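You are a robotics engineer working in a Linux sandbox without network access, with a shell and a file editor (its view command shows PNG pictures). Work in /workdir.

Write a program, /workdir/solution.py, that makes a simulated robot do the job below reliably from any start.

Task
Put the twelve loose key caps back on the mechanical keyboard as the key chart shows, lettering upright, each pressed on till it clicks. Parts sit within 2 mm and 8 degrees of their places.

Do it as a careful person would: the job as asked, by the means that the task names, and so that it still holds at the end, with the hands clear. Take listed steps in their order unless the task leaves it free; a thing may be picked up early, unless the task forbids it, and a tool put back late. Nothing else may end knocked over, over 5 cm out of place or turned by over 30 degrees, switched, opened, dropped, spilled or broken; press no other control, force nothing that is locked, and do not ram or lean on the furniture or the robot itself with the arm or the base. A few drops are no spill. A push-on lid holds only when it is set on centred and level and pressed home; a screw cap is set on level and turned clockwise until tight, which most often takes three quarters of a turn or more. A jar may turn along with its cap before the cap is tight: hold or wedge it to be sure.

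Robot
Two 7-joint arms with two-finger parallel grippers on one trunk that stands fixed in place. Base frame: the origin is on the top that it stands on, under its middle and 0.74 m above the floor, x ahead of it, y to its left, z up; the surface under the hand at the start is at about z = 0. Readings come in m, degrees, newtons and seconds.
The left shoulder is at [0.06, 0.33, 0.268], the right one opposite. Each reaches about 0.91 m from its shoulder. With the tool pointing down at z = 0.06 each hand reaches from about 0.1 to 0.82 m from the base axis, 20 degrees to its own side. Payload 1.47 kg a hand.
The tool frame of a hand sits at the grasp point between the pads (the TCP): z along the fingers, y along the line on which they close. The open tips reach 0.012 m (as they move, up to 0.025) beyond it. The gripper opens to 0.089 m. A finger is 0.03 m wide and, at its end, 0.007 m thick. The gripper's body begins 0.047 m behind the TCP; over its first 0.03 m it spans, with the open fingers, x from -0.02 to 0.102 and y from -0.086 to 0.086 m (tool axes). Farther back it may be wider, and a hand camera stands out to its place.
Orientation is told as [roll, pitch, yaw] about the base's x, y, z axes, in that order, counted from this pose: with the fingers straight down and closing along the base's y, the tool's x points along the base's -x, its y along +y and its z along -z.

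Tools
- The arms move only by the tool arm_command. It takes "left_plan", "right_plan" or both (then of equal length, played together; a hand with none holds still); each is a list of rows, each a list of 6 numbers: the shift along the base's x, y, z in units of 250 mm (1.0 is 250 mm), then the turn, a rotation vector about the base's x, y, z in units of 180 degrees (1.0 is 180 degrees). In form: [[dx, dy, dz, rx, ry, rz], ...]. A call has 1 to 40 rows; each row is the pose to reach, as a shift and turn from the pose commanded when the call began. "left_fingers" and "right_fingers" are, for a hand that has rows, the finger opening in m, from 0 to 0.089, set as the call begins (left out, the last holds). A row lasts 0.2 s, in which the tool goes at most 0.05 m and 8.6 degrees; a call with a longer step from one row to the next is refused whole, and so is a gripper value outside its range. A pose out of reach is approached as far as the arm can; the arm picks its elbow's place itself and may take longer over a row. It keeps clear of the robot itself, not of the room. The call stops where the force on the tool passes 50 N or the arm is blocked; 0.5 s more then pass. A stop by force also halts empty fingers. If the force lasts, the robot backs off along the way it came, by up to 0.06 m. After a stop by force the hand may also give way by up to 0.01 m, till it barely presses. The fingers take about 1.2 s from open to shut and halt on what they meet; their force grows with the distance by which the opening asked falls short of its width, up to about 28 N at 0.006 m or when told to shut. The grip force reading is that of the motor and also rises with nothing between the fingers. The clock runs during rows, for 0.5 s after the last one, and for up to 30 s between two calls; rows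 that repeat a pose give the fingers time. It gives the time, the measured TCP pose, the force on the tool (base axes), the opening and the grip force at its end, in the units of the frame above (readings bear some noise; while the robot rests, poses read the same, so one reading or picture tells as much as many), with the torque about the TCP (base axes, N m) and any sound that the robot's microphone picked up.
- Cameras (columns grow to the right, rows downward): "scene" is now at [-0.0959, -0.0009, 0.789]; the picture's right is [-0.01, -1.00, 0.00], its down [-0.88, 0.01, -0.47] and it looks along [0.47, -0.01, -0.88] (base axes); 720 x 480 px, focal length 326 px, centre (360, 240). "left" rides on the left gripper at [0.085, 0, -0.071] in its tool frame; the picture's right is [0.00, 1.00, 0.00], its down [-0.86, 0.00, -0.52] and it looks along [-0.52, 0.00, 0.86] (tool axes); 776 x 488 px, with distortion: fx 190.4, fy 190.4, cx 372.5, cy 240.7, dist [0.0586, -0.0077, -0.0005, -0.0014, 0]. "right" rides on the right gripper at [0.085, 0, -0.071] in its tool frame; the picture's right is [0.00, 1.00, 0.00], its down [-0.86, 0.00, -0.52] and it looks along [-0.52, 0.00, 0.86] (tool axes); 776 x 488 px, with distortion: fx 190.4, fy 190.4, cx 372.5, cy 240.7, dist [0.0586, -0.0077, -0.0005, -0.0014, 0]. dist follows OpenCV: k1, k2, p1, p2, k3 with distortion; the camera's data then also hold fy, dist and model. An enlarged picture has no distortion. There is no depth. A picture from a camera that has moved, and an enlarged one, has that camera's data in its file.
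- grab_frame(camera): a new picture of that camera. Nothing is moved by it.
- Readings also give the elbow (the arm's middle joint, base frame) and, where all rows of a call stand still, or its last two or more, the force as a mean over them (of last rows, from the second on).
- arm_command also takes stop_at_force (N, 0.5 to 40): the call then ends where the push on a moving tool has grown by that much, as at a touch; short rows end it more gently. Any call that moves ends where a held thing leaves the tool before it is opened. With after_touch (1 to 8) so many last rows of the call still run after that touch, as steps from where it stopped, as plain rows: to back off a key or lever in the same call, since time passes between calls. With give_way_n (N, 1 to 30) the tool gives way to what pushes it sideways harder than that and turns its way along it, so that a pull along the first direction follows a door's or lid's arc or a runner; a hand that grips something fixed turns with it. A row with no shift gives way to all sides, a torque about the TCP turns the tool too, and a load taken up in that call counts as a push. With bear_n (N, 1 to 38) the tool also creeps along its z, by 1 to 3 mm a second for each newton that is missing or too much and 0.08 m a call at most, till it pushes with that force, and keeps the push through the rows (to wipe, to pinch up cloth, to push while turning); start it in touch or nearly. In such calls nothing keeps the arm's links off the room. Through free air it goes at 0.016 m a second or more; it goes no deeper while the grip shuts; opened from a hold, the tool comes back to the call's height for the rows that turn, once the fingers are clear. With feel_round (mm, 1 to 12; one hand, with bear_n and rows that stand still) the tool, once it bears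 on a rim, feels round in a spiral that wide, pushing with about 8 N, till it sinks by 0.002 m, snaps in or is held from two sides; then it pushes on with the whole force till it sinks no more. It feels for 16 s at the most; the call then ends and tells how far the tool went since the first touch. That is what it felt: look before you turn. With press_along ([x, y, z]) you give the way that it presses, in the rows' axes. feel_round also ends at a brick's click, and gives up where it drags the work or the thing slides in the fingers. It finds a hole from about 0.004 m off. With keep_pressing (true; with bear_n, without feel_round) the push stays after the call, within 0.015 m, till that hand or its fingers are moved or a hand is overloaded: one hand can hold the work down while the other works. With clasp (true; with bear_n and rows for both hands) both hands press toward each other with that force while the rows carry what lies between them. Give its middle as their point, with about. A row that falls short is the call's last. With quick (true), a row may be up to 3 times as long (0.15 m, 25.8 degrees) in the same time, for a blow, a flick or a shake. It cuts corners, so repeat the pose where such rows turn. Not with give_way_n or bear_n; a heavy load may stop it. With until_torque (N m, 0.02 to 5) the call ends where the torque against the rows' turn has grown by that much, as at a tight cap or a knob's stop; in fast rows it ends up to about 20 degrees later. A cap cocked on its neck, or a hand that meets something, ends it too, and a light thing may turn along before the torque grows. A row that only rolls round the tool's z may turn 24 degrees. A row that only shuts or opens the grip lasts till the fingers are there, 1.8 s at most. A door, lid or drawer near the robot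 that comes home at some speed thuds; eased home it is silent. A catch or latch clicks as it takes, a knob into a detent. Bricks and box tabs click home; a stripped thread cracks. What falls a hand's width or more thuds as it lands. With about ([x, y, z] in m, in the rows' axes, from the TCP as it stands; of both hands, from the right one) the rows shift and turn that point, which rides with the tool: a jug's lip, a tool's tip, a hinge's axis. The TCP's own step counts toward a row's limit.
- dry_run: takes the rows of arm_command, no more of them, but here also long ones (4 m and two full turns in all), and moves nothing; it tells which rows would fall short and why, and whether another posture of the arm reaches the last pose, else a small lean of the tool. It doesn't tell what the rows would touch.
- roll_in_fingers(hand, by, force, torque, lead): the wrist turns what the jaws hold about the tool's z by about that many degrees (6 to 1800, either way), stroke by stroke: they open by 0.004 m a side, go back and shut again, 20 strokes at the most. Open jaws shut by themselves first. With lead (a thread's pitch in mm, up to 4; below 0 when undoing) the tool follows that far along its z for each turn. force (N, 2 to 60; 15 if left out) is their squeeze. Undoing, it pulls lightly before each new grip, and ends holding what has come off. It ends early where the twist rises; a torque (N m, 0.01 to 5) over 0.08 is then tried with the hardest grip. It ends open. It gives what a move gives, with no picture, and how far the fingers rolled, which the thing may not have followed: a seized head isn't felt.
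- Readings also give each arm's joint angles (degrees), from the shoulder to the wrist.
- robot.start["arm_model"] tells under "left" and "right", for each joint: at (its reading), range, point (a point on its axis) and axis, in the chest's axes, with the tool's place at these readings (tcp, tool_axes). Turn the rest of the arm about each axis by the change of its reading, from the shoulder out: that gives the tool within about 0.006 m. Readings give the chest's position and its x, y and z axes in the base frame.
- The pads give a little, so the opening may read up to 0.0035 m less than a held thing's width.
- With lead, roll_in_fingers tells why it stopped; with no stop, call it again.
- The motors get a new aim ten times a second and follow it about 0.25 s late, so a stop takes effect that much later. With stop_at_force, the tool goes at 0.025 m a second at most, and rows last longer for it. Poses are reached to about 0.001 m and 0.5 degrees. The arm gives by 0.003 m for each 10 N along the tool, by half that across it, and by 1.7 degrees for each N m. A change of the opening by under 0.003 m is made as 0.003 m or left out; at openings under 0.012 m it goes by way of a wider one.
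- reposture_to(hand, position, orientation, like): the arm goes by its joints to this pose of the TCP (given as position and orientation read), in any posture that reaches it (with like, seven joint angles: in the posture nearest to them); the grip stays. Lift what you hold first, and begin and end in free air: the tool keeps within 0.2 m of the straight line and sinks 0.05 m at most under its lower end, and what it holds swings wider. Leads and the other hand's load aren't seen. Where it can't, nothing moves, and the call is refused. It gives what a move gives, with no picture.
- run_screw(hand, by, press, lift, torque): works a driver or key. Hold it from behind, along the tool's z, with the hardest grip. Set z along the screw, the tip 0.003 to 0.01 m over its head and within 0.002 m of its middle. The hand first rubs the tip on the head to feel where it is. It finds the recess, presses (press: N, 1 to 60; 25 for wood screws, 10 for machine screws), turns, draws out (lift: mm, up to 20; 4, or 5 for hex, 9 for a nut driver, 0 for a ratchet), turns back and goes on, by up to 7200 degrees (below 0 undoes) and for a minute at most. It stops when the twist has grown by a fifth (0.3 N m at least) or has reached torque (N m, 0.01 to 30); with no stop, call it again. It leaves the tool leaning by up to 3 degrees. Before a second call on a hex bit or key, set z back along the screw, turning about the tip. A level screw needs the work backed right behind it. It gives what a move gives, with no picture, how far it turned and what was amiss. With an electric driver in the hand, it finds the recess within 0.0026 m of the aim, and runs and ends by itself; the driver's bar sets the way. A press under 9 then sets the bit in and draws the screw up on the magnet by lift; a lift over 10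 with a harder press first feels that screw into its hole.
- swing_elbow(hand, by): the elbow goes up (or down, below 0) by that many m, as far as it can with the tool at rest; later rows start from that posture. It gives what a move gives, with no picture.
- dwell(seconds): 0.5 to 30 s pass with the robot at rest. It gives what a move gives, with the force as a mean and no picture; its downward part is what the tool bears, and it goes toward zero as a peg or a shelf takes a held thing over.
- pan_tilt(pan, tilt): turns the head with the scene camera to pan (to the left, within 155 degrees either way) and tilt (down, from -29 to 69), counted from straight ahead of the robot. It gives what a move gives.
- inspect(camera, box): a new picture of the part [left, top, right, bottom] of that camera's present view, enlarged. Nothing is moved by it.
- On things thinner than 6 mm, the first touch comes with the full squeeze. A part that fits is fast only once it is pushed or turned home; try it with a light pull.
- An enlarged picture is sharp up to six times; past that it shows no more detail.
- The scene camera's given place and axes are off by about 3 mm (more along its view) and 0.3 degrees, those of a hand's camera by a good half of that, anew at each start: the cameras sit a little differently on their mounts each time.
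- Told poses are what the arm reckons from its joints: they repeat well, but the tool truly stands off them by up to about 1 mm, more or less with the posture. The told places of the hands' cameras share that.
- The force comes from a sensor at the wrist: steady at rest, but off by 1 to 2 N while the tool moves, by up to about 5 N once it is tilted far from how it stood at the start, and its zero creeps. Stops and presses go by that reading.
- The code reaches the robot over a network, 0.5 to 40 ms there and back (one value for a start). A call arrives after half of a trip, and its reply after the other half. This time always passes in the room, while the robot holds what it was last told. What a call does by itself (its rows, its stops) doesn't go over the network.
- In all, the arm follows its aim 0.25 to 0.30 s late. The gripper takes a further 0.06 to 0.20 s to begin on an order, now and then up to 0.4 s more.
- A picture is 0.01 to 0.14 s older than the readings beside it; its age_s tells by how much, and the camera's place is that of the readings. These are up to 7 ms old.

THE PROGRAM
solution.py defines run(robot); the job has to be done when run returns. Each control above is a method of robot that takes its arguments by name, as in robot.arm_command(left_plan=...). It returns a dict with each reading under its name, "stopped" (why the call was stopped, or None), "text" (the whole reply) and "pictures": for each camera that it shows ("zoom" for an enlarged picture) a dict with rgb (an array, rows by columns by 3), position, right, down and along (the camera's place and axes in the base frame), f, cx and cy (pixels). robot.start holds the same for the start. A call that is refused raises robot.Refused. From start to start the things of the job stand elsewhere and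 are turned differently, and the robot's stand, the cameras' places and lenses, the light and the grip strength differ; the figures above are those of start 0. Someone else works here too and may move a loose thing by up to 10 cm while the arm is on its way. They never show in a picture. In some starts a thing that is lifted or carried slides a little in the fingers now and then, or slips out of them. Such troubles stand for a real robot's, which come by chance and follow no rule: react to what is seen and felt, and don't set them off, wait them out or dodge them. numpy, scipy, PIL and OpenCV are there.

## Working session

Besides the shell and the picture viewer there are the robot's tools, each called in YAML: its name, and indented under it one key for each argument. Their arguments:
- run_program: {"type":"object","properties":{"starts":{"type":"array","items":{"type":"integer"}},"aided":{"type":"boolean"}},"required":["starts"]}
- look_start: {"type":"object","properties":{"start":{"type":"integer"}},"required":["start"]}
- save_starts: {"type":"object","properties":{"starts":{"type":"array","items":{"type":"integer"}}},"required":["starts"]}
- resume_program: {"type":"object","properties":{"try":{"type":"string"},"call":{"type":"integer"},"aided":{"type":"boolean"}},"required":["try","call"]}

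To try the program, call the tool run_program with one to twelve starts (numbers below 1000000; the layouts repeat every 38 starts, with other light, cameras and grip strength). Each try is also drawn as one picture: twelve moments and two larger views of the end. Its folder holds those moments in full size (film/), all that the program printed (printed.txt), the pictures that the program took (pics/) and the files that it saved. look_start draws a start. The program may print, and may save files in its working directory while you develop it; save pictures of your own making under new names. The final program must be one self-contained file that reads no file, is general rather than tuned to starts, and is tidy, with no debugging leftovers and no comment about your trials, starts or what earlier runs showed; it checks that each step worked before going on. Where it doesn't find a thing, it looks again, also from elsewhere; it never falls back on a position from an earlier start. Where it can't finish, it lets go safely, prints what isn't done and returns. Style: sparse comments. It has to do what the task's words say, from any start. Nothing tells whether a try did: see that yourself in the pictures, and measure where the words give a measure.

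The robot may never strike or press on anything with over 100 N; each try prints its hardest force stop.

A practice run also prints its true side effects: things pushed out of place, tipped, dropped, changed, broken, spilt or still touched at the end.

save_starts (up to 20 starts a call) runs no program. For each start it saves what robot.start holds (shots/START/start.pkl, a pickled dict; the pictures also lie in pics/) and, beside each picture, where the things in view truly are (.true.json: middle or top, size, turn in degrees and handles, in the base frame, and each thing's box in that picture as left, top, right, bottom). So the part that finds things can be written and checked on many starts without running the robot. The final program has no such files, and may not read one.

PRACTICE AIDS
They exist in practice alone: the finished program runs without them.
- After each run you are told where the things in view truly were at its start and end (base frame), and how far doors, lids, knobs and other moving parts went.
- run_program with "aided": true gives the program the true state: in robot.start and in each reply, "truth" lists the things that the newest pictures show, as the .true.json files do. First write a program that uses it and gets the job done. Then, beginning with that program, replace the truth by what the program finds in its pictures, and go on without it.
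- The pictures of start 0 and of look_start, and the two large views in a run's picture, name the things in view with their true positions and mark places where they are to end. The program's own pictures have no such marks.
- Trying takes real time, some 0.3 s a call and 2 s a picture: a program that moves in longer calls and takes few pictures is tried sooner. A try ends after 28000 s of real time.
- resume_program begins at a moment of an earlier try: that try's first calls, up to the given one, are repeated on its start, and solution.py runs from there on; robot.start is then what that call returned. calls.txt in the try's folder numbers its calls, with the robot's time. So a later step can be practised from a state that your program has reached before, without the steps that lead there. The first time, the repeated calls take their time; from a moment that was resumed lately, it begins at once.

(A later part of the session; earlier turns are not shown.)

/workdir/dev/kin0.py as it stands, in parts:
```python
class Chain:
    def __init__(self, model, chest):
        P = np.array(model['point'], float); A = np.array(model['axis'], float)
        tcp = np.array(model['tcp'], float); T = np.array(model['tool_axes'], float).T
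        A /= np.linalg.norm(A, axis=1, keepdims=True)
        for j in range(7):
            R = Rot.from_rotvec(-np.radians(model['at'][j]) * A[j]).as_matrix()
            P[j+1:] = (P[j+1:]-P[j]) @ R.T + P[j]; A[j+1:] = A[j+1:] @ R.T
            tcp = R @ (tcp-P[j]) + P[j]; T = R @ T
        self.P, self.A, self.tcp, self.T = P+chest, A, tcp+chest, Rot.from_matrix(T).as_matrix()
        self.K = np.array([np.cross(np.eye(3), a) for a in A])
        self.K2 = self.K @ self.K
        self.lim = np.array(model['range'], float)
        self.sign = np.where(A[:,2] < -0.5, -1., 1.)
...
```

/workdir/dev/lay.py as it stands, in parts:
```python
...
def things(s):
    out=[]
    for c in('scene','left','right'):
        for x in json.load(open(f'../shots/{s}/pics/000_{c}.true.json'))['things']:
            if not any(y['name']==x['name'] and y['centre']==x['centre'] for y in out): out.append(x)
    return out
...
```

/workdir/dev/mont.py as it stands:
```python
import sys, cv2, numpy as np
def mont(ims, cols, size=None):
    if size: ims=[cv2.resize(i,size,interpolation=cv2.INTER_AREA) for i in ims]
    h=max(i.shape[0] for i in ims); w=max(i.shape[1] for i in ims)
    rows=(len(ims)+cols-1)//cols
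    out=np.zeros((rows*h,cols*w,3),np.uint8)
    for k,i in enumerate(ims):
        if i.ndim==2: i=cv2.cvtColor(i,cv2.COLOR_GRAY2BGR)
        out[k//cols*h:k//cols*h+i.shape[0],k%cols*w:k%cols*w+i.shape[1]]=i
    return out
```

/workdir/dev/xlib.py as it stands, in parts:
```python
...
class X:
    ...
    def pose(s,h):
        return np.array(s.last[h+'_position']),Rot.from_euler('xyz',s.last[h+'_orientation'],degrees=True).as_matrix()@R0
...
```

View /workdir/dev/a.png

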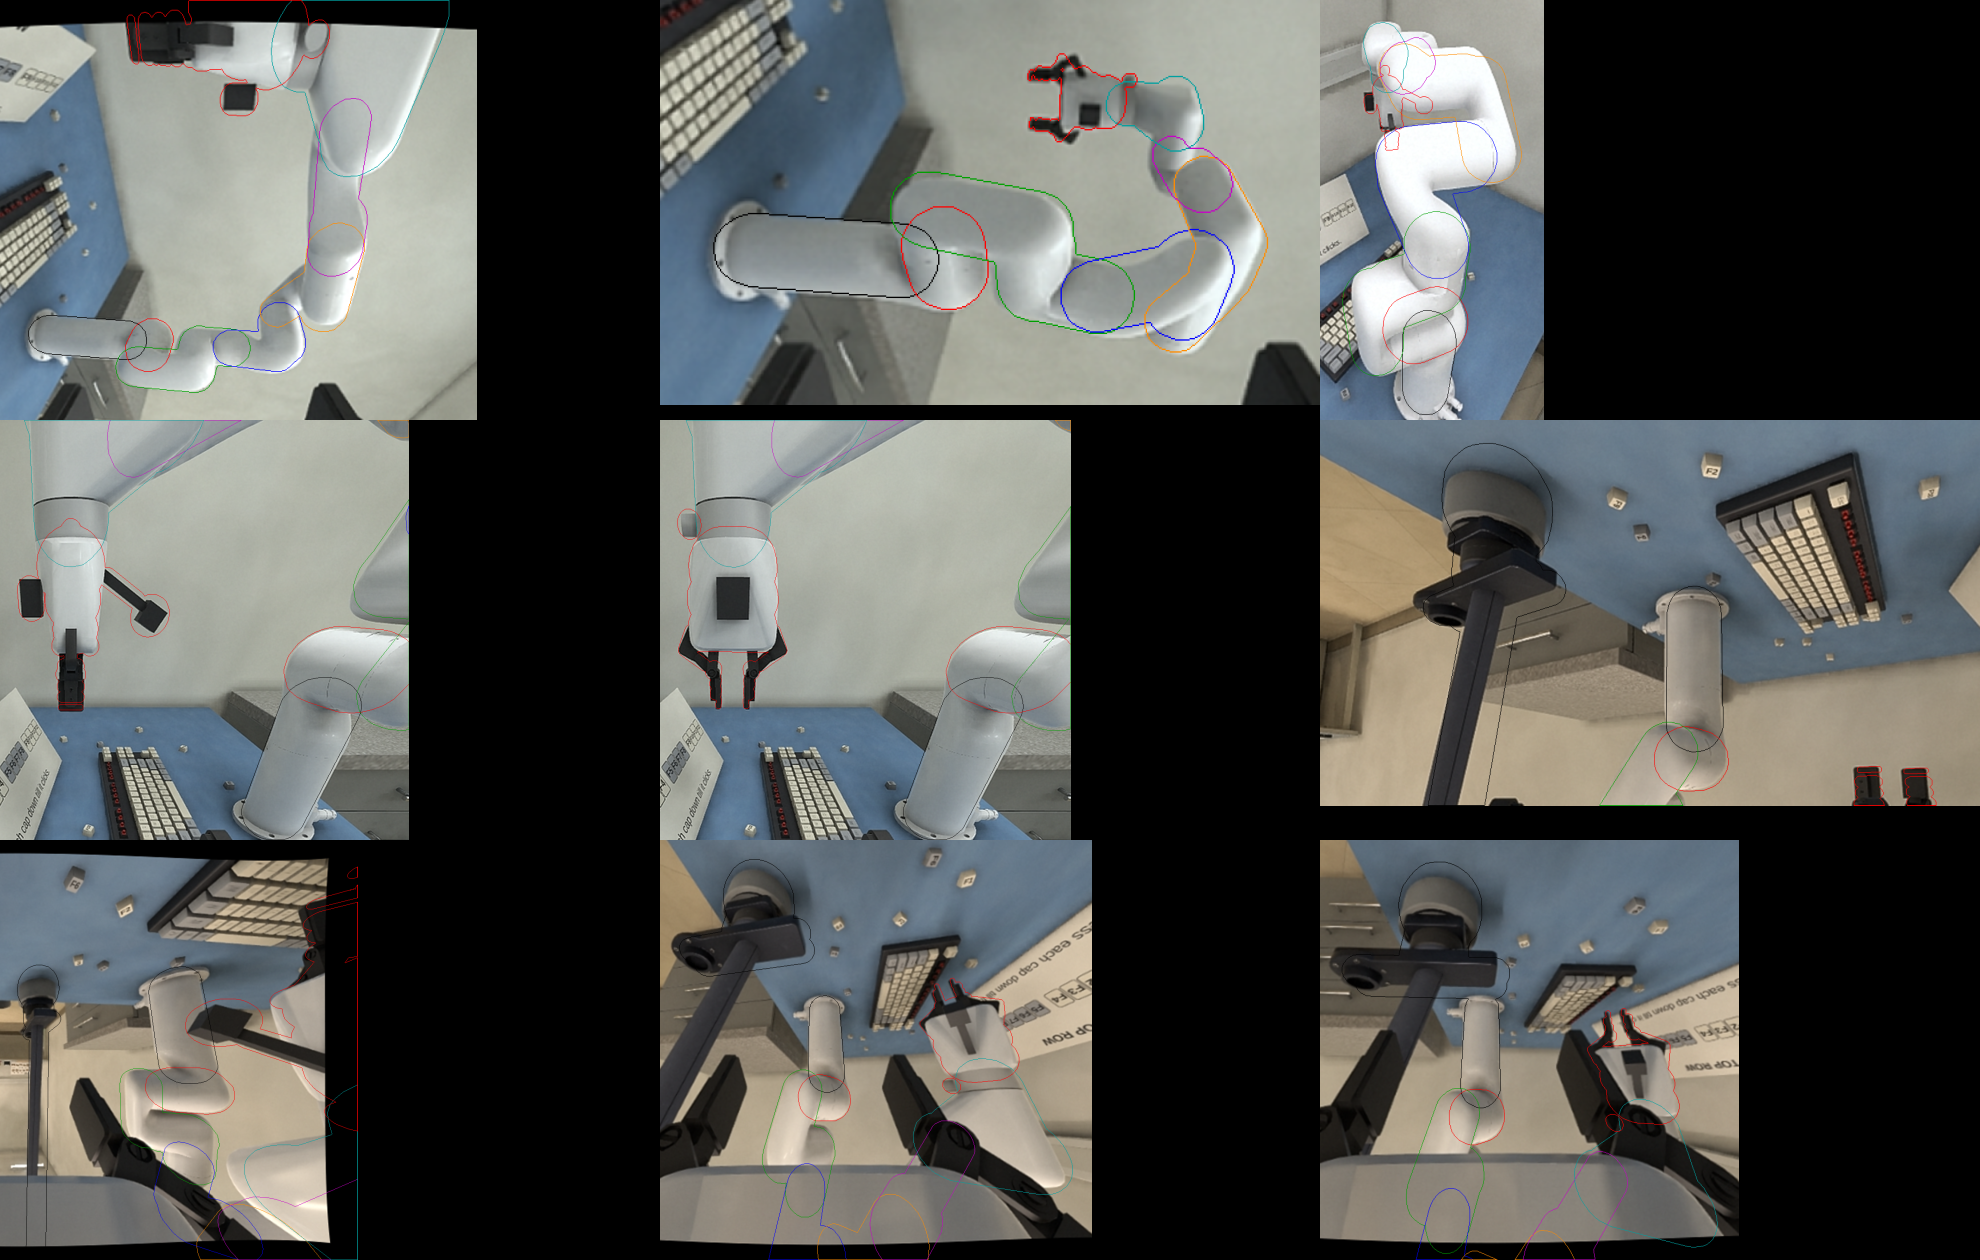

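```bash
mkdir -p /workdir/src; cd /workdir/src; cat > p1_geom.py <<'E'
"""Puts the twelve loose F-row key caps back on the keyboard."""
import itertools
from dataclasses import dataclass, field

import cv2
import numpy as np
from scipy import ndimage
from scipy.optimize import least_squares
from scipy.sparse.csgraph import dijkstra
from scipy.spatial.transform import Rotation

HANDS = ("left", "right")
UP = np.array([0.0, 0.0, 1.0])
TOOL_DOWN = np.diag([-1.0, 1.0, -1.0])
TIP = 0.025  # fingertips beyond the TCP at a cap's width

# Cap axes: x along the lettering, y toward its top, z up, origin in the middle of the rim.
CAP_WIDTH, CAP_HEIGHT = 0.018, 0.0117
GRIP_HEIGHT = 0.0055  # fingertips above the rim

# Keyboard axes: x along the rows, y toward the F row, origin under its middle.
PITCH = 0.01905
CASE = np.array([0.362, 0.144, 0.019])
KEY_TOP, SEAT_Z, STEM_Z = 0.036, 0.0242, 0.027
ROW_Y = 0.0548
SLOT_X = (np.array([2.5, 3.5, 4.5, 5.5, 7, 8, 9, 10, 11.5, 12.5, 13.5, 14.5]) - 9.125) * PITCH
CHART = np.array([0.42, 0.143, 0.179])


class Trouble(Exception):
    """A step did not work out."""


def turn(axis, degrees):
    return Rotation.from_euler(axis, degrees, degrees=True).as_matrix()


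def rotvec(R):
    return Rotation.from_matrix(R).as_rotvec(degrees=True)


def angle(R):
    return np.degrees(np.arccos(np.clip((np.trace(R, axis1=-2, axis2=-1) - 1) / 2, -1, 1)))


def wrap(degrees):
    return (degrees + 180) % 360 - 180


def norm(v):
    return np.linalg.norm(v, axis=-1)


@dataclass(eq=False)
class Pose:
    p: np.ndarray
    R: np.ndarray

    @staticmethod
    def flat(x, y, yaw, z=0.0):
        return Pose(np.array([x, y, z], float), turn("z", yaw))

    def __mul__(self, other):
        return Pose(self.p + self.R @ other.p, self.R @ other.R)

    def inverse(self):
        return Pose(-self.R.T @ self.p, self.R.T)

    def world(self, points):
        return np.asarray(points) @ self.R.T + self.p

    def local(self, points):
        return (np.asarray(points) - self.p) @ self.R

    def shifted(self, by):
        return Pose(self.p + by, self.R)

    @property
    def yaw(self):
        return np.degrees(np.arctan2(self.R[1, 0], self.R[0, 0]))


def box_distance(points, low, high):
    d = np.maximum(np.asarray(low) - points, points - np.asarray(high))
    return norm(np.maximum(d, 0)) + np.minimum(d.max(-1), 0)


def capsule_distance(points, a, b, radius):
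    """Distances (..., points, capsules) from points to the capsules' skins."""
    d = b - a
    length2 = np.maximum((d * d).sum(-1), 1e-9)[..., None, :]
    along = points @ np.swapaxes(d, -1, -2) - (a * d).sum(-1)[..., None, :]
    t = np.clip(along / length2, 0, 1)
    far2 = (points ** 2).sum(-1)[..., None] - 2 * points @ np.swapaxes(a, -1, -2) + (a * a).sum(-1)[..., None, :]
    return np.sqrt(np.maximum(far2 + t * (t * length2 - 2 * along), 0)) - radius
E
cat > p2_arm.py <<'E'


# ---------------------------------------------------------------- the robot's body

# Capsules (link, end, end, radius), from the shoulder, with the arm stretched upward.
ARM_SHAPE = [
    (0, (0, 0, -0.25), (0, 0, -0.06), 0.047),
    (0, (0, 0, -0.285), (0, 0, -0.285), 0.068),
    (0, (-0.085, -0.015, -0.243), (-0.085, 0.015, -0.243), 0.014),
    (0, (-0.06, -0.015, -0.243), (-0.06, 0.015, -0.243), 0.016),
    (1, (0, -0.012, 0), (0, 0.03, 0), 0.05),
    (2, (0, 0.092, -0.008), (0, 0.092, 0.115), 0.042),
    (2, (0, 0.06, 0.115), (0, 0, 0.115), 0.046),
    (2, (0, 0, 0.115), (0, 0, 0.19), 0.044),
    (3, (0, 0, 0.19), (0.03, 0.03, 0.285), 0.042),
    (3, (0.0525, 0.025, 0.293), (0.0525, -0.04, 0.293), 0.046),
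    (4, (0.0525, -0.082, 0.293), (-0.025, -0.082, 0.355), 0.038),
    (4, (-0.025, -0.06, 0.355), (-0.025, 0, 0.355), 0.042),
    (4, (-0.025, 0, 0.355), (-0.025, 0, 0.48), 0.042),
    (5, (-0.025, 0, 0.48), (-0.025, -0.01, 0.52), 0.04),
    (5, (-0.025, -0.035, 0.53), (-0.025, -0.052, 0.635), 0.031),
    (6, (-0.025, 0.008, 0.635), (-0.102, 0.008, 0.635), 0.043),
    (6, (-0.04, 0, 0.65), (-0.101, 0, 0.69), 0.036),
    (6, (-0.101, 0, 0.64), (-0.101, 0, 0.715), 0.038),
]
MAST_SHAPE = [
    ((0, 0, 0), (0, 0, 0.01), 0.055),
    ((0, 0, 0.04), (0, 0, 0.07), 0.04),
    ((-0.08, -0.013, 0.098), (0.06, -0.013, 0.098), 0.016),
    ((-0.08, 0.013, 0.098), (0.06, 0.013, 0.098), 0.016),
    ((-0.005, 0, 0.11), (-0.135, 0, 0.76), 0.022),
]
HEAD_SHAPE = [((-0.13, -0.04, 0.81), (-0.13, 0.04, 0.81), 0.07)]


def gripper_shape(width):
    """Capsules (end, end, radius) in the tool's axes."""
    half = width / 2
    tip = TIP - 0.055 + np.sqrt(0.055 ** 2 - (half - 0.009) ** 2)
    shape = [
        ((0.005, -0.028, -0.07), (0.005, 0.028, -0.07), 0.025),
        ((0.002, -0.022, -0.098), (0.002, 0.022, -0.098), 0.03),
        ((0, -0.012, -0.127), (0, 0.012, -0.127), 0.036),
        ((-0.011, -0.04, -0.055), (-0.011, 0.04, -0.055), 0.01),
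        ((0.021, -0.04, -0.055), (0.021, 0.04, -0.055), 0.01),
        ((0, -0.045, -0.165), (0, -0.045, -0.165), 0.012),
        ((0.092, 0, -0.082), (0.092, 0, -0.082), 0.022),
        ((0.04, 0, -0.12), (0.075, 0, -0.098), 0.009),
    ]
    for s in (-1, 1):
        knuckle = (0, s * (0.05 + 0.33 * width), -0.045)
        for x, y, z, r in ((0.0125, 0.0035, 0.0035, 0.0035), (0.01, 0.007, 0.018, 0.007),
                           (0.01, 0.007, 0.031, 0.007), (0.008, 0.009, 0.046, 0.01)):
            shape.append(((-x, s * (half + y), tip - z), (x, s * (half + y), tip - z), r))
        shape += [((0, s * (half + 0.02), tip - 0.052), knuckle, 0.007),
                  (knuckle, (0, s * 0.05, -0.066), 0.007),
                  ((-0.045, s * 0.007, -0.091), (-0.045, s * 0.007, -0.107), 0.014)]
    return shape


def stack(shape):
    return [np.array(column, float) for column in zip(*shape)]


def balls_along(a, b, radius):
    """Fills capsules with balls; gives their middles and the capsule of each."""
    counts = np.ceil(norm(b - a) / np.maximum(radius, 0.009)).astype(int) + 1
    return (np.concatenate([np.linspace(*ends) for ends in zip(a, b, counts)]),
            np.repeat(np.arange(len(a)), counts))


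class Arm:
    """Kinematics and shape of one arm; joint angles are in degrees, one row per posture."""

    def __init__(self, model, chest):
        points, axes = np.array(model["point"], float), np.array(model["axis"], float)
        axes /= norm(axes)[:, None]
        tool = Pose(np.array(model["tcp"], float), np.array(model["tool_axes"], float).T)
        for j, at in enumerate(model["at"]):
            R = Rotation.from_rotvec(-at * axes[j], degrees=True).as_matrix()
            back = Pose(points[j] - R @ points[j], R)
            points[j + 1:], axes[j + 1:], tool = back.world(points[j + 1:]), axes[j + 1:] @ R.T, back * tool
        self.points, self.axes = points + chest, axes
        self.tool0 = Pose(tool.p + chest, Rotation.from_matrix(tool.R).as_matrix())
        self.shoulder = self.points[0]
        self.skew = np.array([np.cross(np.eye(3), axis) for axis in axes])
        self.sign = np.where(axes[:, 2] < -0.5, -1.0, 1.0)
        self.low, self.high = np.array(model["range"], float).T
        self.shapes = {}

    def links(self, q):
        q = np.radians(np.atleast_2d(q))[:, :, None, None]
        steps = np.eye(3) + np.sin(q) * self.skew + (1 - np.cos(q)) * (self.skew @ self.skew)
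        R, t = np.empty((len(q), 8, 3, 3)), np.zeros((len(q), 8, 3))
        R[:, 0] = np.eye(3)
        for j in range(7):
            R[:, j + 1] = R[:, j] @ steps[:, j]
            t[:, j + 1] = t[:, j] + (R[:, j] - R[:, j + 1]) @ self.points[j]
        return R, t

    def tools(self, q):
        R, t = self.links(q)
        return R[:, 7] @ self.tool0.p + t[:, 7], R[:, 7] @ self.tool0.R

    def tool(self, q):
        p, R = self.tools(q)
        return Pose(p[0], R[0])

    def solve(self, p, R, q, steps=16):
        """Damped least squares from the postures q; gives the results and which of them are there."""
        q = np.array(np.atleast_2d(q), float)
        for _ in range(steps):
            turns, t = self.links(q)
            at, axes_now = turns[:, 7] @ self.tool0.p + t[:, 7], turns[:, 7] @ self.tool0.R
            error = np.hstack([p - at, 0.15 * np.cross(axes_now, R, axis=-2).sum(-1)])
            axes = (turns[:, :7] @ self.axes[..., None])[..., 0]
            pivots = (turns[:, :7] @ self.points[..., None])[..., 0] + t[:, :7]
            J = np.concatenate([np.cross(axes, at[:, None] - pivots), 0.3 * axes], 2)
            J[(q <= self.low + 2) | (q >= self.high - 2)] *= 0.05
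            step = np.degrees(J @ np.linalg.solve(J.swapaxes(1, 2) @ J + 1e-4 * np.eye(6), error[..., None]))[..., 0]
            step *= 25 / np.maximum(np.abs(step).max(1, keepdims=True), 25)
            q = np.clip(q + step, self.low + 2, self.high - 2)
        return q, (norm(error) < 5e-4) & (angle(axes_now.swapaxes(1, 2) @ R) < 1)

    def postures(self, poses, swivels=(0, -30, 30), wrists=(1,)):
        """Postures for these tool poses, with the index of the pose that each reaches."""
        index, swivel, wrist = np.array(list(itertools.product(range(len(poses)), swivels, wrists))).T
        p, R = np.array([x.p for x in poses])[index], np.array([x.R for x in poses])[index]
        reach = p - 0.25 * R[:, :, 2] - self.shoulder
        radius = norm(reach[:, :2])
        q = np.zeros((len(p), 7))
        q[:, 0] = wrap(np.degrees(np.arctan2(reach[:, 1], reach[:, 0])) - swivel)
        q[:, 1] = np.interp(radius, [0.2, 0.5, 0.75], [-25, 20, 60])
        q[:, 2] = swivel
        q[:, 3] = np.interp(radius, [0.2, 0.5, 0.75], [175, 120, 50])
        rest = self.links(q * self.sign)[0][:, 4].swapaxes(1, 2) @ R @ self.tool0.R.T
        q[:, 4] = np.degrees(np.arctan2(wrist * rest[:, 1, 2], wrist * rest[:, 0, 2]))
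        q[:, 5] = wrist * np.degrees(np.arccos(np.clip(rest[:, 2, 2], -1, 1)))
        q[:, 6] = np.degrees(np.arctan2(wrist * rest[:, 2, 1], -wrist * rest[:, 2, 0]))
        q, there = self.solve(p, R, np.clip(q * self.sign, self.low + 3, self.high - 3))
        return q[there], index[there]

    def shape(self, width):
        key = round(width, 3)
        if key not in self.shapes:
            link, a, b, radius = stack(ARM_SHAPE)
            hand_a, hand_b, hand_radius = stack(gripper_shape(key))
            link = np.r_[link, [7] * len(hand_a)].astype(int)
            a = np.r_[a + self.shoulder, self.tool0.world(hand_a)]
            b = np.r_[b + self.shoulder, self.tool0.world(hand_b)]
            radius = np.r_[radius, hand_radius]
            self.shapes[key] = link, a, b, radius, *balls_along(a, b, radius)
        return self.shapes[key]

    @staticmethod
    def carry(frames, link, points):
        R, t = frames
        return np.concatenate([points[link == j] @ R[:, j].swapaxes(1, 2) + t[:, j, None] for j in range(8)], 1)

    def capsules(self, q, width):
        link, a, b, radius, _, _ = self.shape(width)
        frames = self.links(q)
        return self.carry(frames, link, a), self.carry(frames, link, b), radius, link

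    def balls(self, q, width):
        link, _, _, radius, middles, owner = self.shape(width)
        return self.carry(self.links(q), link[owner], middles), radius[owner], link[owner]


class Room:
    """What stands on and round the desk."""

    CELL = 0.005
    CORNER = np.array([-0.25, -1.15])
    GRID = (230, 460)
    CLUTTER_HEIGHT = 0.32

    def __init__(self):
        self.walls = []
        self.keyboard = self.chart = self.clutter = None

    def cells(self):
        i, j = np.indices(self.GRID)
        return np.dstack([i * self.CELL + self.CORNER[0], j * self.CELL + self.CORNER[1], np.zeros(self.GRID)])

    def index(self, points):
        ij = np.rint((points[..., :2] - self.CORNER) / self.CELL).astype(int)
        return np.clip(ij[..., 0], 0, self.GRID[0] - 1), np.clip(ij[..., 1], 0, self.GRID[1] - 1)

    def to_keyboard(self, points):
        local = self.keyboard.local(points)
        half = CASE / 2
        return np.minimum(box_distance(local, [-half[0], -half[1], -1], [half[0], half[1], CASE[2]]),
                          box_distance(local, [-0.174, -0.064, 0], [0.174, 0.064, KEY_TOP]))

    def to_chart(self, points):
        x, y, z = np.moveaxis(np.abs(self.chart.local(points)), -1, 0)
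        half, height = CHART[1] / 2, CHART[2]
        face = (y * height + (z - height) * half) / np.hypot(half, height)
        d = np.stack([x - CHART[0] / 2, np.maximum(face, z - height)], -1)
        return norm(np.maximum(d, 0)) + np.minimum(d.max(-1), 0)

    def to_things(self, points):
        d = np.full(points.shape[:-1], 1.0)
        if self.keyboard is not None:
            d = np.minimum(d, self.to_keyboard(points))
        if self.chart is not None:
            d = np.minimum(d, self.to_chart(points) - 0.003)
        return d

    def to_walls(self, points):
        d = np.full(points.shape[:-1], 1.0)
        for outward, offset in self.walls:
            d = np.minimum(d, offset - points[..., :2] @ outward)
        return d

    def to_clutter(self, points):
        if self.clutter is None:
            return np.full(points.shape[:-1], 1.0)
        return np.hypot(self.clutter[self.index(points)], np.maximum(points[..., 2] - self.CLUTTER_HEIGHT, 0))


class Space:
    """Clearances of one arm's postures from the room and from the rest of the robot."""

    def __init__(self, arm, room, width, fixed, caps=(), laden=False):
        self.arm, self.room, self.width, self.fixed, self.laden = arm, room, width, fixed, laden
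        self.caps = np.reshape(caps, (-1, 3))
        self.rng = np.random.default_rng(0)

    def from_room(self, middles, radius, link):
        """Room left by the balls; the fingers may come closer to things than the arm may."""
        finger = (radius < 0.0075)
        spare = np.where(link < 7, 0.015, np.where(finger, 0.0, 0.003))
        d = np.minimum(self.room.to_things(middles) - spare, self.room.to_walls(middles) - 0.005)
        d = np.minimum(d, np.where(link > 2, self.room.to_clutter(middles) - 0.005, 1))
        d = np.minimum(d, middles[..., 2] + np.where(finger, 0.008, -spare))
        low = middles[..., 2] - radius < 0.05
        if len(self.caps) and low.any():
            d[low] = np.minimum(d[low], norm(middles[low][:, None] - self.caps).min(1) - 0.012)
        return (d - radius).min(-1)

    def gripper(self, poses):
        """Clearances (room, robot) of the bare gripper at these poses."""
        a, b, radius = stack(gripper_shape(self.width) + [((0, 0, -0.16), (0, 0, -0.24), 0.038)])
        middles, owner = balls_along(a, b, radius)
        middles, radius = np.array([pose.world(middles) for pose in poses]), radius[owner]
        a, b, thick, link = self.arm.capsules(np.zeros(7), self.width)
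        base = [np.r_[own[link == 0], rest] for own, rest in zip((a[0], b[0], thick), self.fixed)]
        return (self.from_room(middles, radius, np.full(len(radius), 7)),
                (capsule_distance(middles, *base).min(2) - radius).min(1))

    def clearances(self, q):
        """Clearances (room, robot) of these postures."""
        middles, radius, link = self.arm.balls(q, self.width)
        middles, radius, link = middles[:, link > 1], radius[link > 1], link[link > 1]
        room = self.from_room(middles, radius, link)
        if self.laden:
            p, R = self.arm.tools(q)
            room = np.minimum(room, self.from_room((p + TIP * R[:, :, 2])[:, None], np.array([0.011]), np.array([7])))
        robot = (capsule_distance(middles, *self.fixed).min(2) - radius).min(1)
        a, b, thick, part = self.arm.capsules(q, self.width)
        for moving, met in ((link > 4, part < 3), (link == 7, (part == 3) | (part == 4))):
            d = capsule_distance(middles[:, moving], a[:, met], b[:, met], thick[met]).min(2)
            robot = np.minimum(robot, (d - radius[moving]).min(1))
        return room, robot

    def route(self, start, goal):
        """Postures that lead from start to goal in straight, clear joint moves."""
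        wanted = np.array([0.018, 0.03])[:, None]
        ends = np.array([start, goal])
        tight = np.minimum(np.array(self.clearances(ends)) - 0.002, wanted)
        end_tools = self.arm.tools(ends)[0]

        def clear(q):
            off = norm(self.arm.tools(q)[0][:, None] - end_tools) + 0.001 * np.abs(q[:, None] - ends).max(2)
            needed = np.minimum((tight[:, None] + 0.1 * np.maximum(off - 0.02, 0)).min(2), wanted)
            return (np.array(self.clearances(q)) >= needed).all(0)

        def joined(a, b):
            line = np.linspace(a, b, int(np.ceil(np.abs(b - a) @ [.4, .4, .25, .25, .1, .1, .1] / 1.2)) + 2)
            return clear(line[::5]).all() and clear(line).all()

        if joined(start, goal):
            return [goal]
        nodes, known = ends, {}
        for scatter in (12, 25, 45):
            fresh = self.samples(ends, scatter)
            nodes = np.r_[nodes, fresh[clear(fresh)]]
            cost = norm((nodes[:, None] - nodes) * [1.5, 1.5, 1, 1, 0.7, 0.7, 0.4]) + 20
            for (i, j), good in known.items():
                cost[i, j] = cost[j, i] = cost[i, j] if good else np.inf
            for _ in range(150):
                lengths, before = dijkstra(cost, indices=0, return_predecessors=True)
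                if np.isinf(lengths[1]):
                    break
                path = [1]
                while path[-1]:
                    path.append(before[path[-1]])
                for i, j in zip(path, path[1:]):
                    if (i, j) not in known:
                        known[i, j] = known[j, i] = joined(nodes[i], nodes[j])
                    if not known[i, j]:
                        cost[i, j] = cost[j, i] = np.inf
                        break
                else:
                    return list(nodes[path[-2::-1]])
        return None

    def samples(self, ends, scatter):
        rng = self.rng
        between = ends[0] + np.clip(rng.uniform(-0.2, 1.2, (90, 1)), 0, 1) * (ends[1] - ends[0])
        p, R = self.arm.tools(between[:50])
        p += rng.normal(0, scatter / 500, p.shape) + UP * rng.uniform(0, scatter / 100, (len(p), 1))
        raised = self.arm.solve(p, R, between[:50], 8)[0]
        loose = between[50:] + rng.normal(0, scatter, (40, 7)) - [0, scatter / 2, 0, scatter, 0, 0, 0]
        return np.clip(np.r_[raised, loose], self.arm.low + 4, self.arm.high - 4)
E
cd ../dev; cat > reach.py <<'E'
import pickle,json,time
exec(open('../src/p1_geom.py').read()+open('../src/p2_arm.py').read())
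from lay import things
st=pickle.load(open('../shots/0/start.pkl','rb'))
arms={h:Arm(st['arm_model'][h],np.array(st['chest position'])) for h in HANDS}
def fixed(h):
    o=arms['left' if h=='right' else 'right']
    a,b,r,l=o.capsules(np.zeros(7),0.03); m=stack(MAST_SHAPE+HEAD_SHAPE)
    return [np.r_[x[l==0],y] for x,y in zip((a[0],b[0],r),m)]
def grip(side,tilt,skew=0,roll=0):
    R=turn('z',side+skew)@TOOL_DOWN@turn('y',tilt)@turn('x',roll)
    t=np.radians(abs(tilt))
    low=np.interp(abs(tilt),[0,20],[GRIP_HEIGHT,0.002])+0.016*np.sin(np.radians(abs(roll)))
    corner=np.array([0.016*np.sign(R[2,0])*-1*(tilt!=0),0,TIP])
    along=np.interp(abs(tilt),[0,10,45],[0,0.012,0.004])
    d=R@np.array([corner[0],0,0]); d[2]=0; d=d/(norm(d)+1e-9)
    return Pose(d*along+UP*low-R@corner,R)
if __name__=='__main__':
  for s in range(38):
    T=things(s); room=Room(); caps=[t for t in T if t['name']=='key cap']
    kb=[t for t in T if t['name']=='mechanical keyboard']; ch=[t for t in T if t['name']=='key chart']
    c=np.array([t['centre'] for t in caps])
    if kb: room.keyboard=Pose.flat(*kb[0]['centre'][:2],kb[0]['yaw'])
    else:
        best=max([(Room.to_keyboard(type('A',(),dict(keyboard=Pose.flat(.28,y,-90))),c).min(),y) for y in(-.3,-.35,-.4)]); room.keyboard=Pose.flat(.28,best[1],-90)
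    if ch: room.chart=Pose.flat(*ch[0]['centre'][:2],ch[0]['yaw'])
    k=room.keyboard.p
    room.walls=[(np.array([1.,0]),k[0]+.465),(np.array([0,-1.]),-k[1]+.59)]
    out=[];t0=time.time()
    for i,t in enumerate(caps):
        cap=Pose.flat(*t['centre'][:2],t['yaw'])
        res=None
        for tier,opts in enumerate([[(sd,0,0) for sd in(0,180)],[(sd,0,0) for sd in(90,270)],[(sd,tl,0) for sd in(0,90,180,270) for tl in(-50,-40,-30,-20,-10,10,20,30,40,50)],[(sd,tl,sk) for sd in(0,90,180,270) for tl in(-50,-40,-30,-20,-10,0,10,20,30,40,50) for sk in(-30,-15,15,30)]]):
            best=(-1,)
            for h in HANDS:
                sp=Space(arms[h],room,0.028,fixed(h),np.delete(c,i,0))
                poses=[cap*grip(*o) for o in opts]
                a,b=sp.gripper(poses); ok=np.flatnonzero((a>0.002)&(b>0.0))
                if not len(ok): continue
                q,ix=arms[h].postures([poses[j] for j in ok],wrists=(1,-1))
                if not len(q): continue
                a,b=sp.clearances(q); sc=np.where(a>0.002,b,-1); j=sc.argmax()
                if sc[j]>best[0]: best=(round(sc[j],3),round(a[j],3),h,opts[ok[ix[j]]],np.round(q[j]).astype(int).tolist())
            if res is None or best[0]>res[1][0]: res=(tier,best)
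            if best[0]>0.02: break
        out.append(res[0])
        if res[0]>=2 or res[1][0]<0.02: print('   ',t['centre'][:2],t['yaw'],'base',round(min(norm(c[i,:2]-[.06,y]) for y in(.33,-.33)),3),'mast',round(norm(c[i,:2]),3),res)
    print(s,out,'kb',round(room.to_keyboard(c).min(),3),'chart',room.chart and round(room.to_chart(c).min(),3),'pair',round((norm(c[:,None]-c)+np.eye(len(c))).min(),3),round(time.time()-t0,1))
E
python3 reach.py
```

```text
    [0.126, -0.268] 178.0 base 0.091 mast 0.296 (3, (np.float64(0.016), np.float64(0.012), 'right', (270, 50, -30), [108, 7, -53, 160, 2, 66, 173]))
    [0.052, -0.219] 22.0 base 0.111 mast 0.225 (2, (np.float64(0.028), np.float64(0.012), 'right', (0, 50, 0), [80, 0, -31, 166, 23, 63, -173]))
    [-0.054, 0.267] -69.0 base 0.13 mast 0.272 (3, (np.float64(0.027), np.float64(0.012), 'left', (270, 50, 30), [112, 10, 25, 153, 4, 67, -173]))
0 [1, 0, 3, 0, 2, 0, 0, 0, 3, 0, 0, 0] kb 0.026 chart 0.069 pair 0.055 0.7
    [0.161, 0.273] 32.0 base 0.116 mast 0.317 (2, (np.float64(0.036), np.float64(0.012), 'left', (270, 50, 0), [77, 8, -29, 157, -6, 66, 173]))
1 [2, 0, 0, 0, 0, 0, 0, 0, 0, 0, 0, 0] kb 0.025 chart 0.101 pair 0.041 0.2
    [0.162, -0.27] 128.0 base 0.118 mast 0.315 (2, (np.float64(0.043), np.float64(0.012), 'right', (270, 50, 0), [75, 11, -38, 154, 4, 68, 173]))
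    [-0.001, 0.249] 50.0 base 0.101 mast 0.249 (2, (np.float64(0.027), np.float64(0.012), 'left', (180, 50, 0), [75, 10, 52, 157, -9, 67, -173]))
    [0.432, 0.174] -106.0 base 0.403 mast 0.466 (2, (np.float64(0.178), np.float64(0.005), 'right', (90, -10, 0), [35, 46, 27, 90, -38, 51, -85]))
2 [0, 0, 0, 0, 0, 0, 2, 2, 0, 2, 0, 0] kb 0.029 chart 0.04 pair 0.093 0.3
3 [0, 0, 0, 0, 0, 0, 0, 0, 0, 0, 0, 0] kb 0.029 chart None pair 0.066 0.1
4 [0, 0, 0, 0, 0, 0, 0, 0, 0, 0, 0] kb 0.029 chart 0.044 pair 0.044 0.1
    [0.168, 0.29] 165.0 base 0.115 mast 0.335 (2, (np.float64(0.041), np.float64(0.004), 'left', (180, 50, 0), [-26, 10, 41, 155, -5, 68, -173]))
    [0.02, -0.227] 100.0 base 0.11 mast 0.228 (2, (np.float64(0.029), np.float64(0.011), 'left', (180, -30, 0), [74, 28, 16, 123, -90, 10, -87]))
    [0.031, -0.087] -98.0 base 0.245 mast 0.092 (3, (np.float64(0.02), np.float64(0.011), 'right', (180, -30, 30), [89, -20, 20, 177, 136, 12, 43]))
    [0.403, 0.301] 43.0 base 0.344 mast 0.503 (2, (np.float64(0.186), np.float64(0.012), 'left', (0, 50, 0), [-38, 35, 28, 116, 10, 75, -152]))
    [-0.009, 0.245] 7.0 base 0.109 mast 0.245 (2, (np.float64(0.028), np.float64(0.012), 'left', (180, 50, 0), [134, 43, 29, 137, 151, -61, 19]))
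    [0.04, 0.255] 96.0 base 0.078 mast 0.258 (2, (np.float64(0.004), np.float64(0.012), 'left', (180, 50, 0), [-12, -10, 106, 162, 15, 67, 173]))
    [0.143, -0.282] -145.0 base 0.096 mast 0.316 (2, (np.float64(0.024), np.float64(0.012), 'left', (180, 50, 0), [42, 46, 32, 103, 49, 37, -122]))
    [0.28, -0.115] -141.0 base 0.308 mast 0.303 (2, (np.float64(0.164), np.float64(0.003), 'left', (270, -40, 0), [43, 60, 30, 66, -15, 98, 21]))
5 [2, 0, 2, 3, 2, 0, 2, 2, 0, 2, 2] kb 0.028 chart 0.035 pair 0.05 0.6
    [0.165, -0.4] -133.0 base 0.126 mast 0.433 (2, (np.float64(0.046), np.float64(0.003), 'right', (90, 40, 0), [-33, 32, -8, 135, -173, -53, -4]))
6 [0, 0, 0, 0, 2, 0, 0, 0, 0, 0, 0, 0] kb 0.035 chart 0.051 pair 0.042 0.2
    [0.011, -0.219] -77.0 base 0.121 mast 0.219 (2, (np.float64(0.037), np.float64(0.011), 'right', (0, -20, 0), [140, -36, -44, 179, -29, 54, 26]))
    [0.472, 0.285] -179.0 base 0.414 mast 0.551 (2, (np.float64(0.168), np.float64(0.012), 'left', (270, 50, 0), [8, 27, -26, 128, 65, 70, -155]))
    [0.019, 0.237] 4.0 base 0.102 mast 0.238 (3, (np.float64(0.023), np.float64(0.011), 'left', (90, -30, -30), [115, -20, 0, 175, -1, 55, -1]))
7 [0, 0, 0, 2, 0, 2, 0, 0, 3, 0, 0, 0] kb 0.029 chart 0.045 pair 0.059 0.4
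    [0.183, 0.305] -109.0 base 0.126 mast 0.356 (2, (np.float64(0.05), np.float64(0.012), 'left', (90, 50, 0), [53, 11, -35, 153, 4, 68, 173]))
    [-0.041, -0.064] 140.0 base 0.285 mast 0.076 (2, (np.float64(0.008), np.float64(0.012), 'left', (90, 50, 0), [135, 50, -29, 89, 4, 92, 155]))
    [0.016, 0.084] -118.0 base 0.25 mast 0.086 (3, (np.float64(0.014), np.float64(0.011), 'left', (0, -30, 15), [77, -19, 41, 174, 153, 9, 44]))
8 [2, 0, 0, 0, 2, 0, 0, 3, 0, 0, 0, 0] kb 0.04 chart 0.044 pair 0.049 0.5
    [0.181, -0.339] -91.0 base 0.121 mast 0.384 (2, (np.float64(0.039), np.float64(0.008), 'right', (270, -20, 0), [23, -34, -37, 179, -27, 53, 16]))
9 [0, 0, 0, 0, 0, 0, 0, 2, 0, 0, 1, 0] kb 0.027 chart 0.047 pair 0.055 0.2
    [0.096, -0.217] 51.0 base 0.119 mast 0.237 (2, (np.float64(0.04), np.float64(0.002), 'left', (0, 50, 0), [39, 49, 24, 114, -99, -31, 27]))
    [0.08, -0.055] 61.0 base 0.276 mast 0.097 (2, (np.float64(0.025), np.float64(0.012), 'right', (270, 40, 0), [90, -5, -29, 165, 68, 41, -151]))
    [0.171, 0.381] 135.0 base 0.122 mast 0.418 (2, (np.float64(0.043), np.float64(0.012), 'left', (270, 50, 0), [-68, 9, 30, 154, 2, 67, -173]))
10 [0, 0, 0, 2, 2, 2, 0, 0, 0, 0, 0] kb 0.03 chart 0.045 pair 0.061 0.3
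    [0.181, -0.449] -35.0 base 0.17 mast 0.484 (2, (np.float64(0.077), np.float64(0.006), 'right', (270, 50, 0), [-87, 4, 2, 161, 34, 62, -169]))
    [0.148, -0.287] -99.0 base 0.098 mast 0.323 (3, (np.float64(0.021), np.float64(0.008), 'left', (180, 50, -30), [61, 59, -3, 83, -102, -49, 50]))
11 [0, 0, 0, 0, 2, 0, 0, 3, 0, 0, 0, 1] kb 0.027 chart 0.032 pair 0.069 0.3
    [0.17, -0.303] -2.0 base 0.113 mast 0.347 (2, (np.float64(0.036), np.float64(0.012), 'right', (0, 50, 0), [-34, 9, 37, 156, 0, 67, -173]))
    [0.105, -0.255] 58.0 base 0.087 mast 0.276 (3, (np.float64(0.014), np.float64(0.009), 'right', (0, 50, 15), [63, 39, 7, 135, 173, -56, 5]))
    [-0.032, 0.274] -86.0 base 0.108 mast 0.276 (3, (np.float64(0.016), np.float64(0.012), 'left', (0, 50, -15), [90, 4, 28, 161, 13, 64, -173]))
12 [0, 0, 2, 3, 0, 0, 0, 3, 0, 0, 0] kb 0.045 chart 0.077 pair 0.05 0.4
    [0.084, -0.446] -93.0 base 0.118 mast 0.454 (2, (np.float64(0.041), np.float64(0.012), 'right', (0, 50, 0), [-123, 10, 35, 155, -1, 67, -173]))
13 [0, 0, 0, 0, 2, 0, 0, 0, 0, 0, 0, 0] kb 0.03 chart None pair 0.082 0.2
14 [0, 0, 0, 0, 0, 0, 0, 0, 0, 0, 0, 0] kb 0.036 chart 0.039 pair 0.048 0.1
    [0.107, -0.419] 14.0 base 0.101 mast 0.432 (2, (np.float64(0.025), np.float64(0.012), 'right', (270, 50, 0), [-118, 8, 45, 158, -2, 66, -173]))
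15 [0, 0, 0, 0, 2, 0, 0, 0, 0, 0, 0, 0] kb 0.03 chart 0.068 pair 0.065 0.2
    [0.471, -0.66] 118.0 base 0.527 mast 0.811 (2, (np.float64(0.203), np.float64(0.011), 'right', (0, -20, 0), [-42, 40, 0, 91, 7, 67, 16]))
16 [0, 0, 2, 0, 0, 0, 0, 0, 0, 0, 0, 0] kb 0.031 chart 0.039 pair 0.052 0.2
17 [0, 0, 0, 0, 0, 0, 0, 0, 0, 0, 0, 0] kb 0.03 chart None pair 0.084 0.1
    [0.114, 0.0] 78.0 base 0.334 mast 0.114 (2, (np.float64(0.034), np.float64(0.007), 'right', (270, 40, 0), [86, 12, -26, 145, 55, 56, -154]))
    [0.107, 0.234] -175.0 base 0.107 mast 0.257 (2, (np.float64(0.029), np.float64(0.012), 'left', (90, 50, 0), [117, 8, -38, 157, -2, 66, 173]))
18 [0, 0, 0, 0, 2, 0, 0, 0, 2, 0, 0, 0] kb 0.044 chart 0.054 pair 0.052 0.2
    [0.142, -0.234] 149.0 base 0.126 mast 0.274 (2, (np.float64(0.05), np.float64(0.004), 'left', (270, 50, 0), [68, 29, 5, 122, 103, 34, -143]))
19 [0, 0, 0, 0, 2, 0, 0, 0, 0, 0, 0] kb 0.037 chart 0.061 pair 0.05 0.2
20 [0, 0, 0, 0, 0, 0, 0, 0, 0, 0, 0, 1] kb 0.039 chart 0.035 pair 0.057 0.1
    [0.008, -0.432] 89.0 base 0.114 mast 0.432 (2, (np.float64(0.035), np.float64(0.012), 'right', (180, 50, 0), [-69, 8, -31, 157, -4, 66, 173]))
    [0.093, 0.048] -8.0 base 0.284 mast 0.105 (2, (np.float64(0.029), np.float64(0.012), 'left', (0, 50, 0), [25, 20, 30, 141, 29, 61, -155]))
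    [0.341, -0.369] 7.0 base 0.284 mast 0.502 (0, (-1,))
    [0.333, -0.478] 154.0 base 0.311 mast 0.583 (0, (-1,))
21 [1, 1, 0, 0, 2, 0, 0, 0, 2, 0, 0, 0] kb -0.011 chart 0.058 pair 0.058 0.3
    [0.16, -0.281] 15.0 base 0.111 mast 0.323 (2, (np.float64(0.032), np.float64(0.01), 'left', (0, 40, 0), [87, 52, -28, 83, 65, 75, -132]))
22 [0, 0, 0, 0, 0, 0, 0, 2, 0, 0, 0] kb 0.031 chart 0.05 pair 0.071 0.2
    [0.15, 0.261] -145.0 base 0.113 mast 0.301 (2, (np.float64(0.036), np.float64(0.012), 'left', (90, 50, 0), [85, 9, -36, 156, -1, 67, 173]))
    [0.112, -0.014] 104.0 base 0.32 mast 0.113 (2, (np.float64(0.032), np.float64(0.009), 'right', (270, 40, 0), [79, 48, -28, 110, -133, -72, 5]))
23 [2, 1, 0, 0, 0, 0, 0, 2, 0, 0, 0] kb 0.031 chart 0.036 pair 0.059 0.2
    [0.059, -0.218] -33.0 base 0.112 mast 0.226 (2, (np.float64(0.031), np.float64(0.012), 'right', (90, 50, 0), [40, 7, 29, 158, 7, 65, -173]))
24 [0, 0, 0, 2, 0, 0, 0, 0, 0, 0, 0, 0] kb 0.031 chart 0.06 pair 0.064 0.2
    [0.152, 0.313] -17.0 base 0.094 mast 0.348 (2, (np.float64(0.021), np.float64(0.012), 'right', (0, 50, 0), [65, 57, 1, 74, 53, 69, -126]))
    [0.12, 0.065] 120.0 base 0.272 mast 0.136 (2, (np.float64(0.048), np.float64(0.009), 'right', (90, -20, 0), [74, 17, 1, 130, 18, 49, 31]))
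25 [0, 2, 0, 0, 0, 0, 0, 2, 0, 1, 0, 0] kb 0.038 chart 0.032 pair 0.063 0.2
    [0.135, -0.26] 20.0 base 0.103 mast 0.293 (2, (np.float64(0.021), np.float64(0.012), 'right', (0, 40, 0), [60, -8, -31, 167, 3, 59, -172]))
    [0.124, -0.054] -153.0 base 0.283 mast 0.135 (2, (np.float64(0.058), np.float64(0.012), 'right', (90, 50, 0), [62, 43, -34, 167, -76, -77, -22]))
26 [0, 0, 0, 0, 2, 0, 0, 0, 2, 0, 0, 0] kb 0.038 chart 0.087 pair 0.058 0.2
    [0.092, -0.44] 164.0 base 0.115 mast 0.45 (2, (np.float64(0.034), np.float64(0.012), 'right', (90, 50, 0), [-123, 7, 28, 157, 7, 66, -173]))
    [0.062, -0.242] -117.0 base 0.088 mast 0.25 (3, (np.float64(0.015), np.float64(0.012), 'right', (180, 50, 15), [23, 8, 56, 160, -4, 66, -173]))
27 [0, 0, 0, 0, 2, 0, 0, 3, 0, 0, 0] kb 0.031 chart 0.053 pair 0.065 0.3
    [0.173, -0.292] -84.0 base 0.119 mast 0.339 (2, (np.float64(0.042), np.float64(0.012), 'right', (90, 50, 0), [-26, 10, 35, 154, -1, 67, -173]))
28 [0, 0, 0, 0, 0, 0, 2, 0, 0, 0, 0] kb 0.048 chart 0.073 pair 0.053 0.2
    [0.349, -0.102] -83.0 base 0.368 mast 0.364 (2, (np.float64(0.176), np.float64(0.005), 'right', (180, 50, 0), [58, 32, -1, 115, -30, 77, 159]))
    [0.137, 0.041] 179.0 base 0.299 mast 0.143 (2, (np.float64(0.07), np.float64(0.012), 'left', (180, 50, 0), [19, 22, 30, 138, 28, 62, -153]))
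    [0.338, -0.293] -138.0 base 0.28 mast 0.447 (0, (-1,))
29 [0, 2, 0, 0, 0, 0, 0, 0, 2, 0, 0, 0] kb -0.013 chart None pair 0.074 0.3
    [0.152, -0.337] 140.0 base 0.092 mast 0.37 (3, (np.float64(0.015), np.float64(0.012), 'right', (180, 40, 30), [3, 30, -13, 142, -172, -49, -8]))
    [0.098, -0.249] 74.0 base 0.089 mast 0.268 (3, (np.float64(0.018), np.float64(0.012), 'left', (0, 50, -15), [87, 50, -27, 114, -68, -58, 33]))
30 [0, 0, 0, 0, 3, 0, 0, 3, 0, 0, 0, 0] kb 0.045 chart None pair 0.058 0.4
    [0.113, -0.056] 32.0 base 0.279 mast 0.126 (2, (np.float64(0.05), np.float64(0.012), 'right', (270, 50, 0), [62, 42, -34, 166, -80, -74, -22]))
31 [0, 0, 0, 0, 0, 0, 0, 0, 2, 0, 0, 0] kb 0.036 chart 0.076 pair 0.044 0.2
    [0.047, -0.206] -171.0 base 0.125 mast 0.211 (2, (np.float64(0.036), np.float64(0.013), 'left', (90, -10, 0), [67, 28, 24, 122, -29, 25, -148]))
    [0.068, 0.039] -42.0 base 0.291 mast 0.078 (3, (np.float64(0.008), np.float64(0.012), 'right', (90, 40, -15), [73, 25, 1, 122, 27, 68, -157]))
    [0.178, 0.309] 81.0 base 0.12 mast 0.357 (2, (np.float64(0.046), np.float64(0.012), 'right', (270, 50, 0), [48, 68, 30, 59, 21, 73, -116]))
32 [0, 0, 0, 0, 2, 0, 0, 3, 2, 0, 0, 0] kb 0.042 chart 0.052 pair 0.04 0.4
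    [0.068, 0.075] 107.0 base 0.255 mast 0.101 (2, (np.float64(0.023), np.float64(0.012), 'left', (270, 40, 0), [56, -4, 4, 165, 59, 47, -155]))
    [0.103, -0.054] 139.0 base 0.279 mast 0.116 (2, (np.float64(0.037), np.float64(0.012), 'right', (180, 40, 0), [88, -7, -31, 168, 75, 37, -151]))
    [0.007, 0.099] 46.0 base 0.237 mast 0.099 (2, (np.float64(0.023), np.float64(0.012), 'right', (0, 50, 0), [104, 48, -29, 93, 42, 96, -168]))
33 [0, 0, 0, 0, 2, 0, 2, 2, 0, 0, 0] kb 0.055 chart 0.05 pair 0.066 0.3
    [0.087, 0.076] 1.0 base 0.255 mast 0.116 (2, (np.float64(0.039), np.float64(0.012), 'left', (0, 50, 0), [19, 13, 32, 151, 37, 58, -158]))
    [0.048, -0.402] -92.0 base 0.073 mast 0.405 (2, (np.float64(0.004), np.float64(0.012), 'right', (0, 50, 0), [8, -9, -106, 163, -11, 66, -173]))
    [0.092, -0.071] 29.0 base 0.261 mast 0.116 (2, (np.float64(0.042), np.float64(0.006), 'left', (270, 50, 0), [77, 46, 0, 90, 12, 93, -169]))
34 [0, 2, 0, 0, 2, 0, 0, 2, 0, 0, 0, 0] kb 0.038 chart 0.051 pair 0.052 0.3
    [0.041, -0.404] -14.0 base 0.076 mast 0.406 (2, (np.float64(0.008), np.float64(0.012), 'right', (270, 50, 0), [2, -9, -110, 162, -9, 66, -172]))
    [0.088, -0.236] -104.0 base 0.098 mast 0.252 (2, (np.float64(0.026), np.float64(0.012), 'right', (180, 50, 0), [19, 10, 53, 158, -9, 67, -173]))
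35 [0, 0, 0, 0, 2, 0, 0, 2, 0, 0, 0, 0] kb 0.03 chart 0.069 pair 0.053 0.2
    [0.105, 0.234] -43.0 base 0.106 mast 0.256 (2, (np.float64(0.028), np.float64(0.012), 'right', (0, 50, 0), [94, 34, -25, 119, 94, 55, -139]))
36 [2, 0, 0, 0, 0, 0, 0, 0, 0, 0, 0, 0] kb 0.038 chart 0.069 pair 0.044 0.2
    [0.074, -0.076] 132.0 base 0.254 mast 0.106 (2, (np.float64(0.038), np.float64(0.012), 'right', (180, 50, 0), [26, 33, -7, 167, -95, -49, -26]))
37 [0, 0, 0, 0, 0, 0, 0, 0, 2, 0, 0, 0] kb 0.033 chart 0.081 pair 0.048 0.2
```

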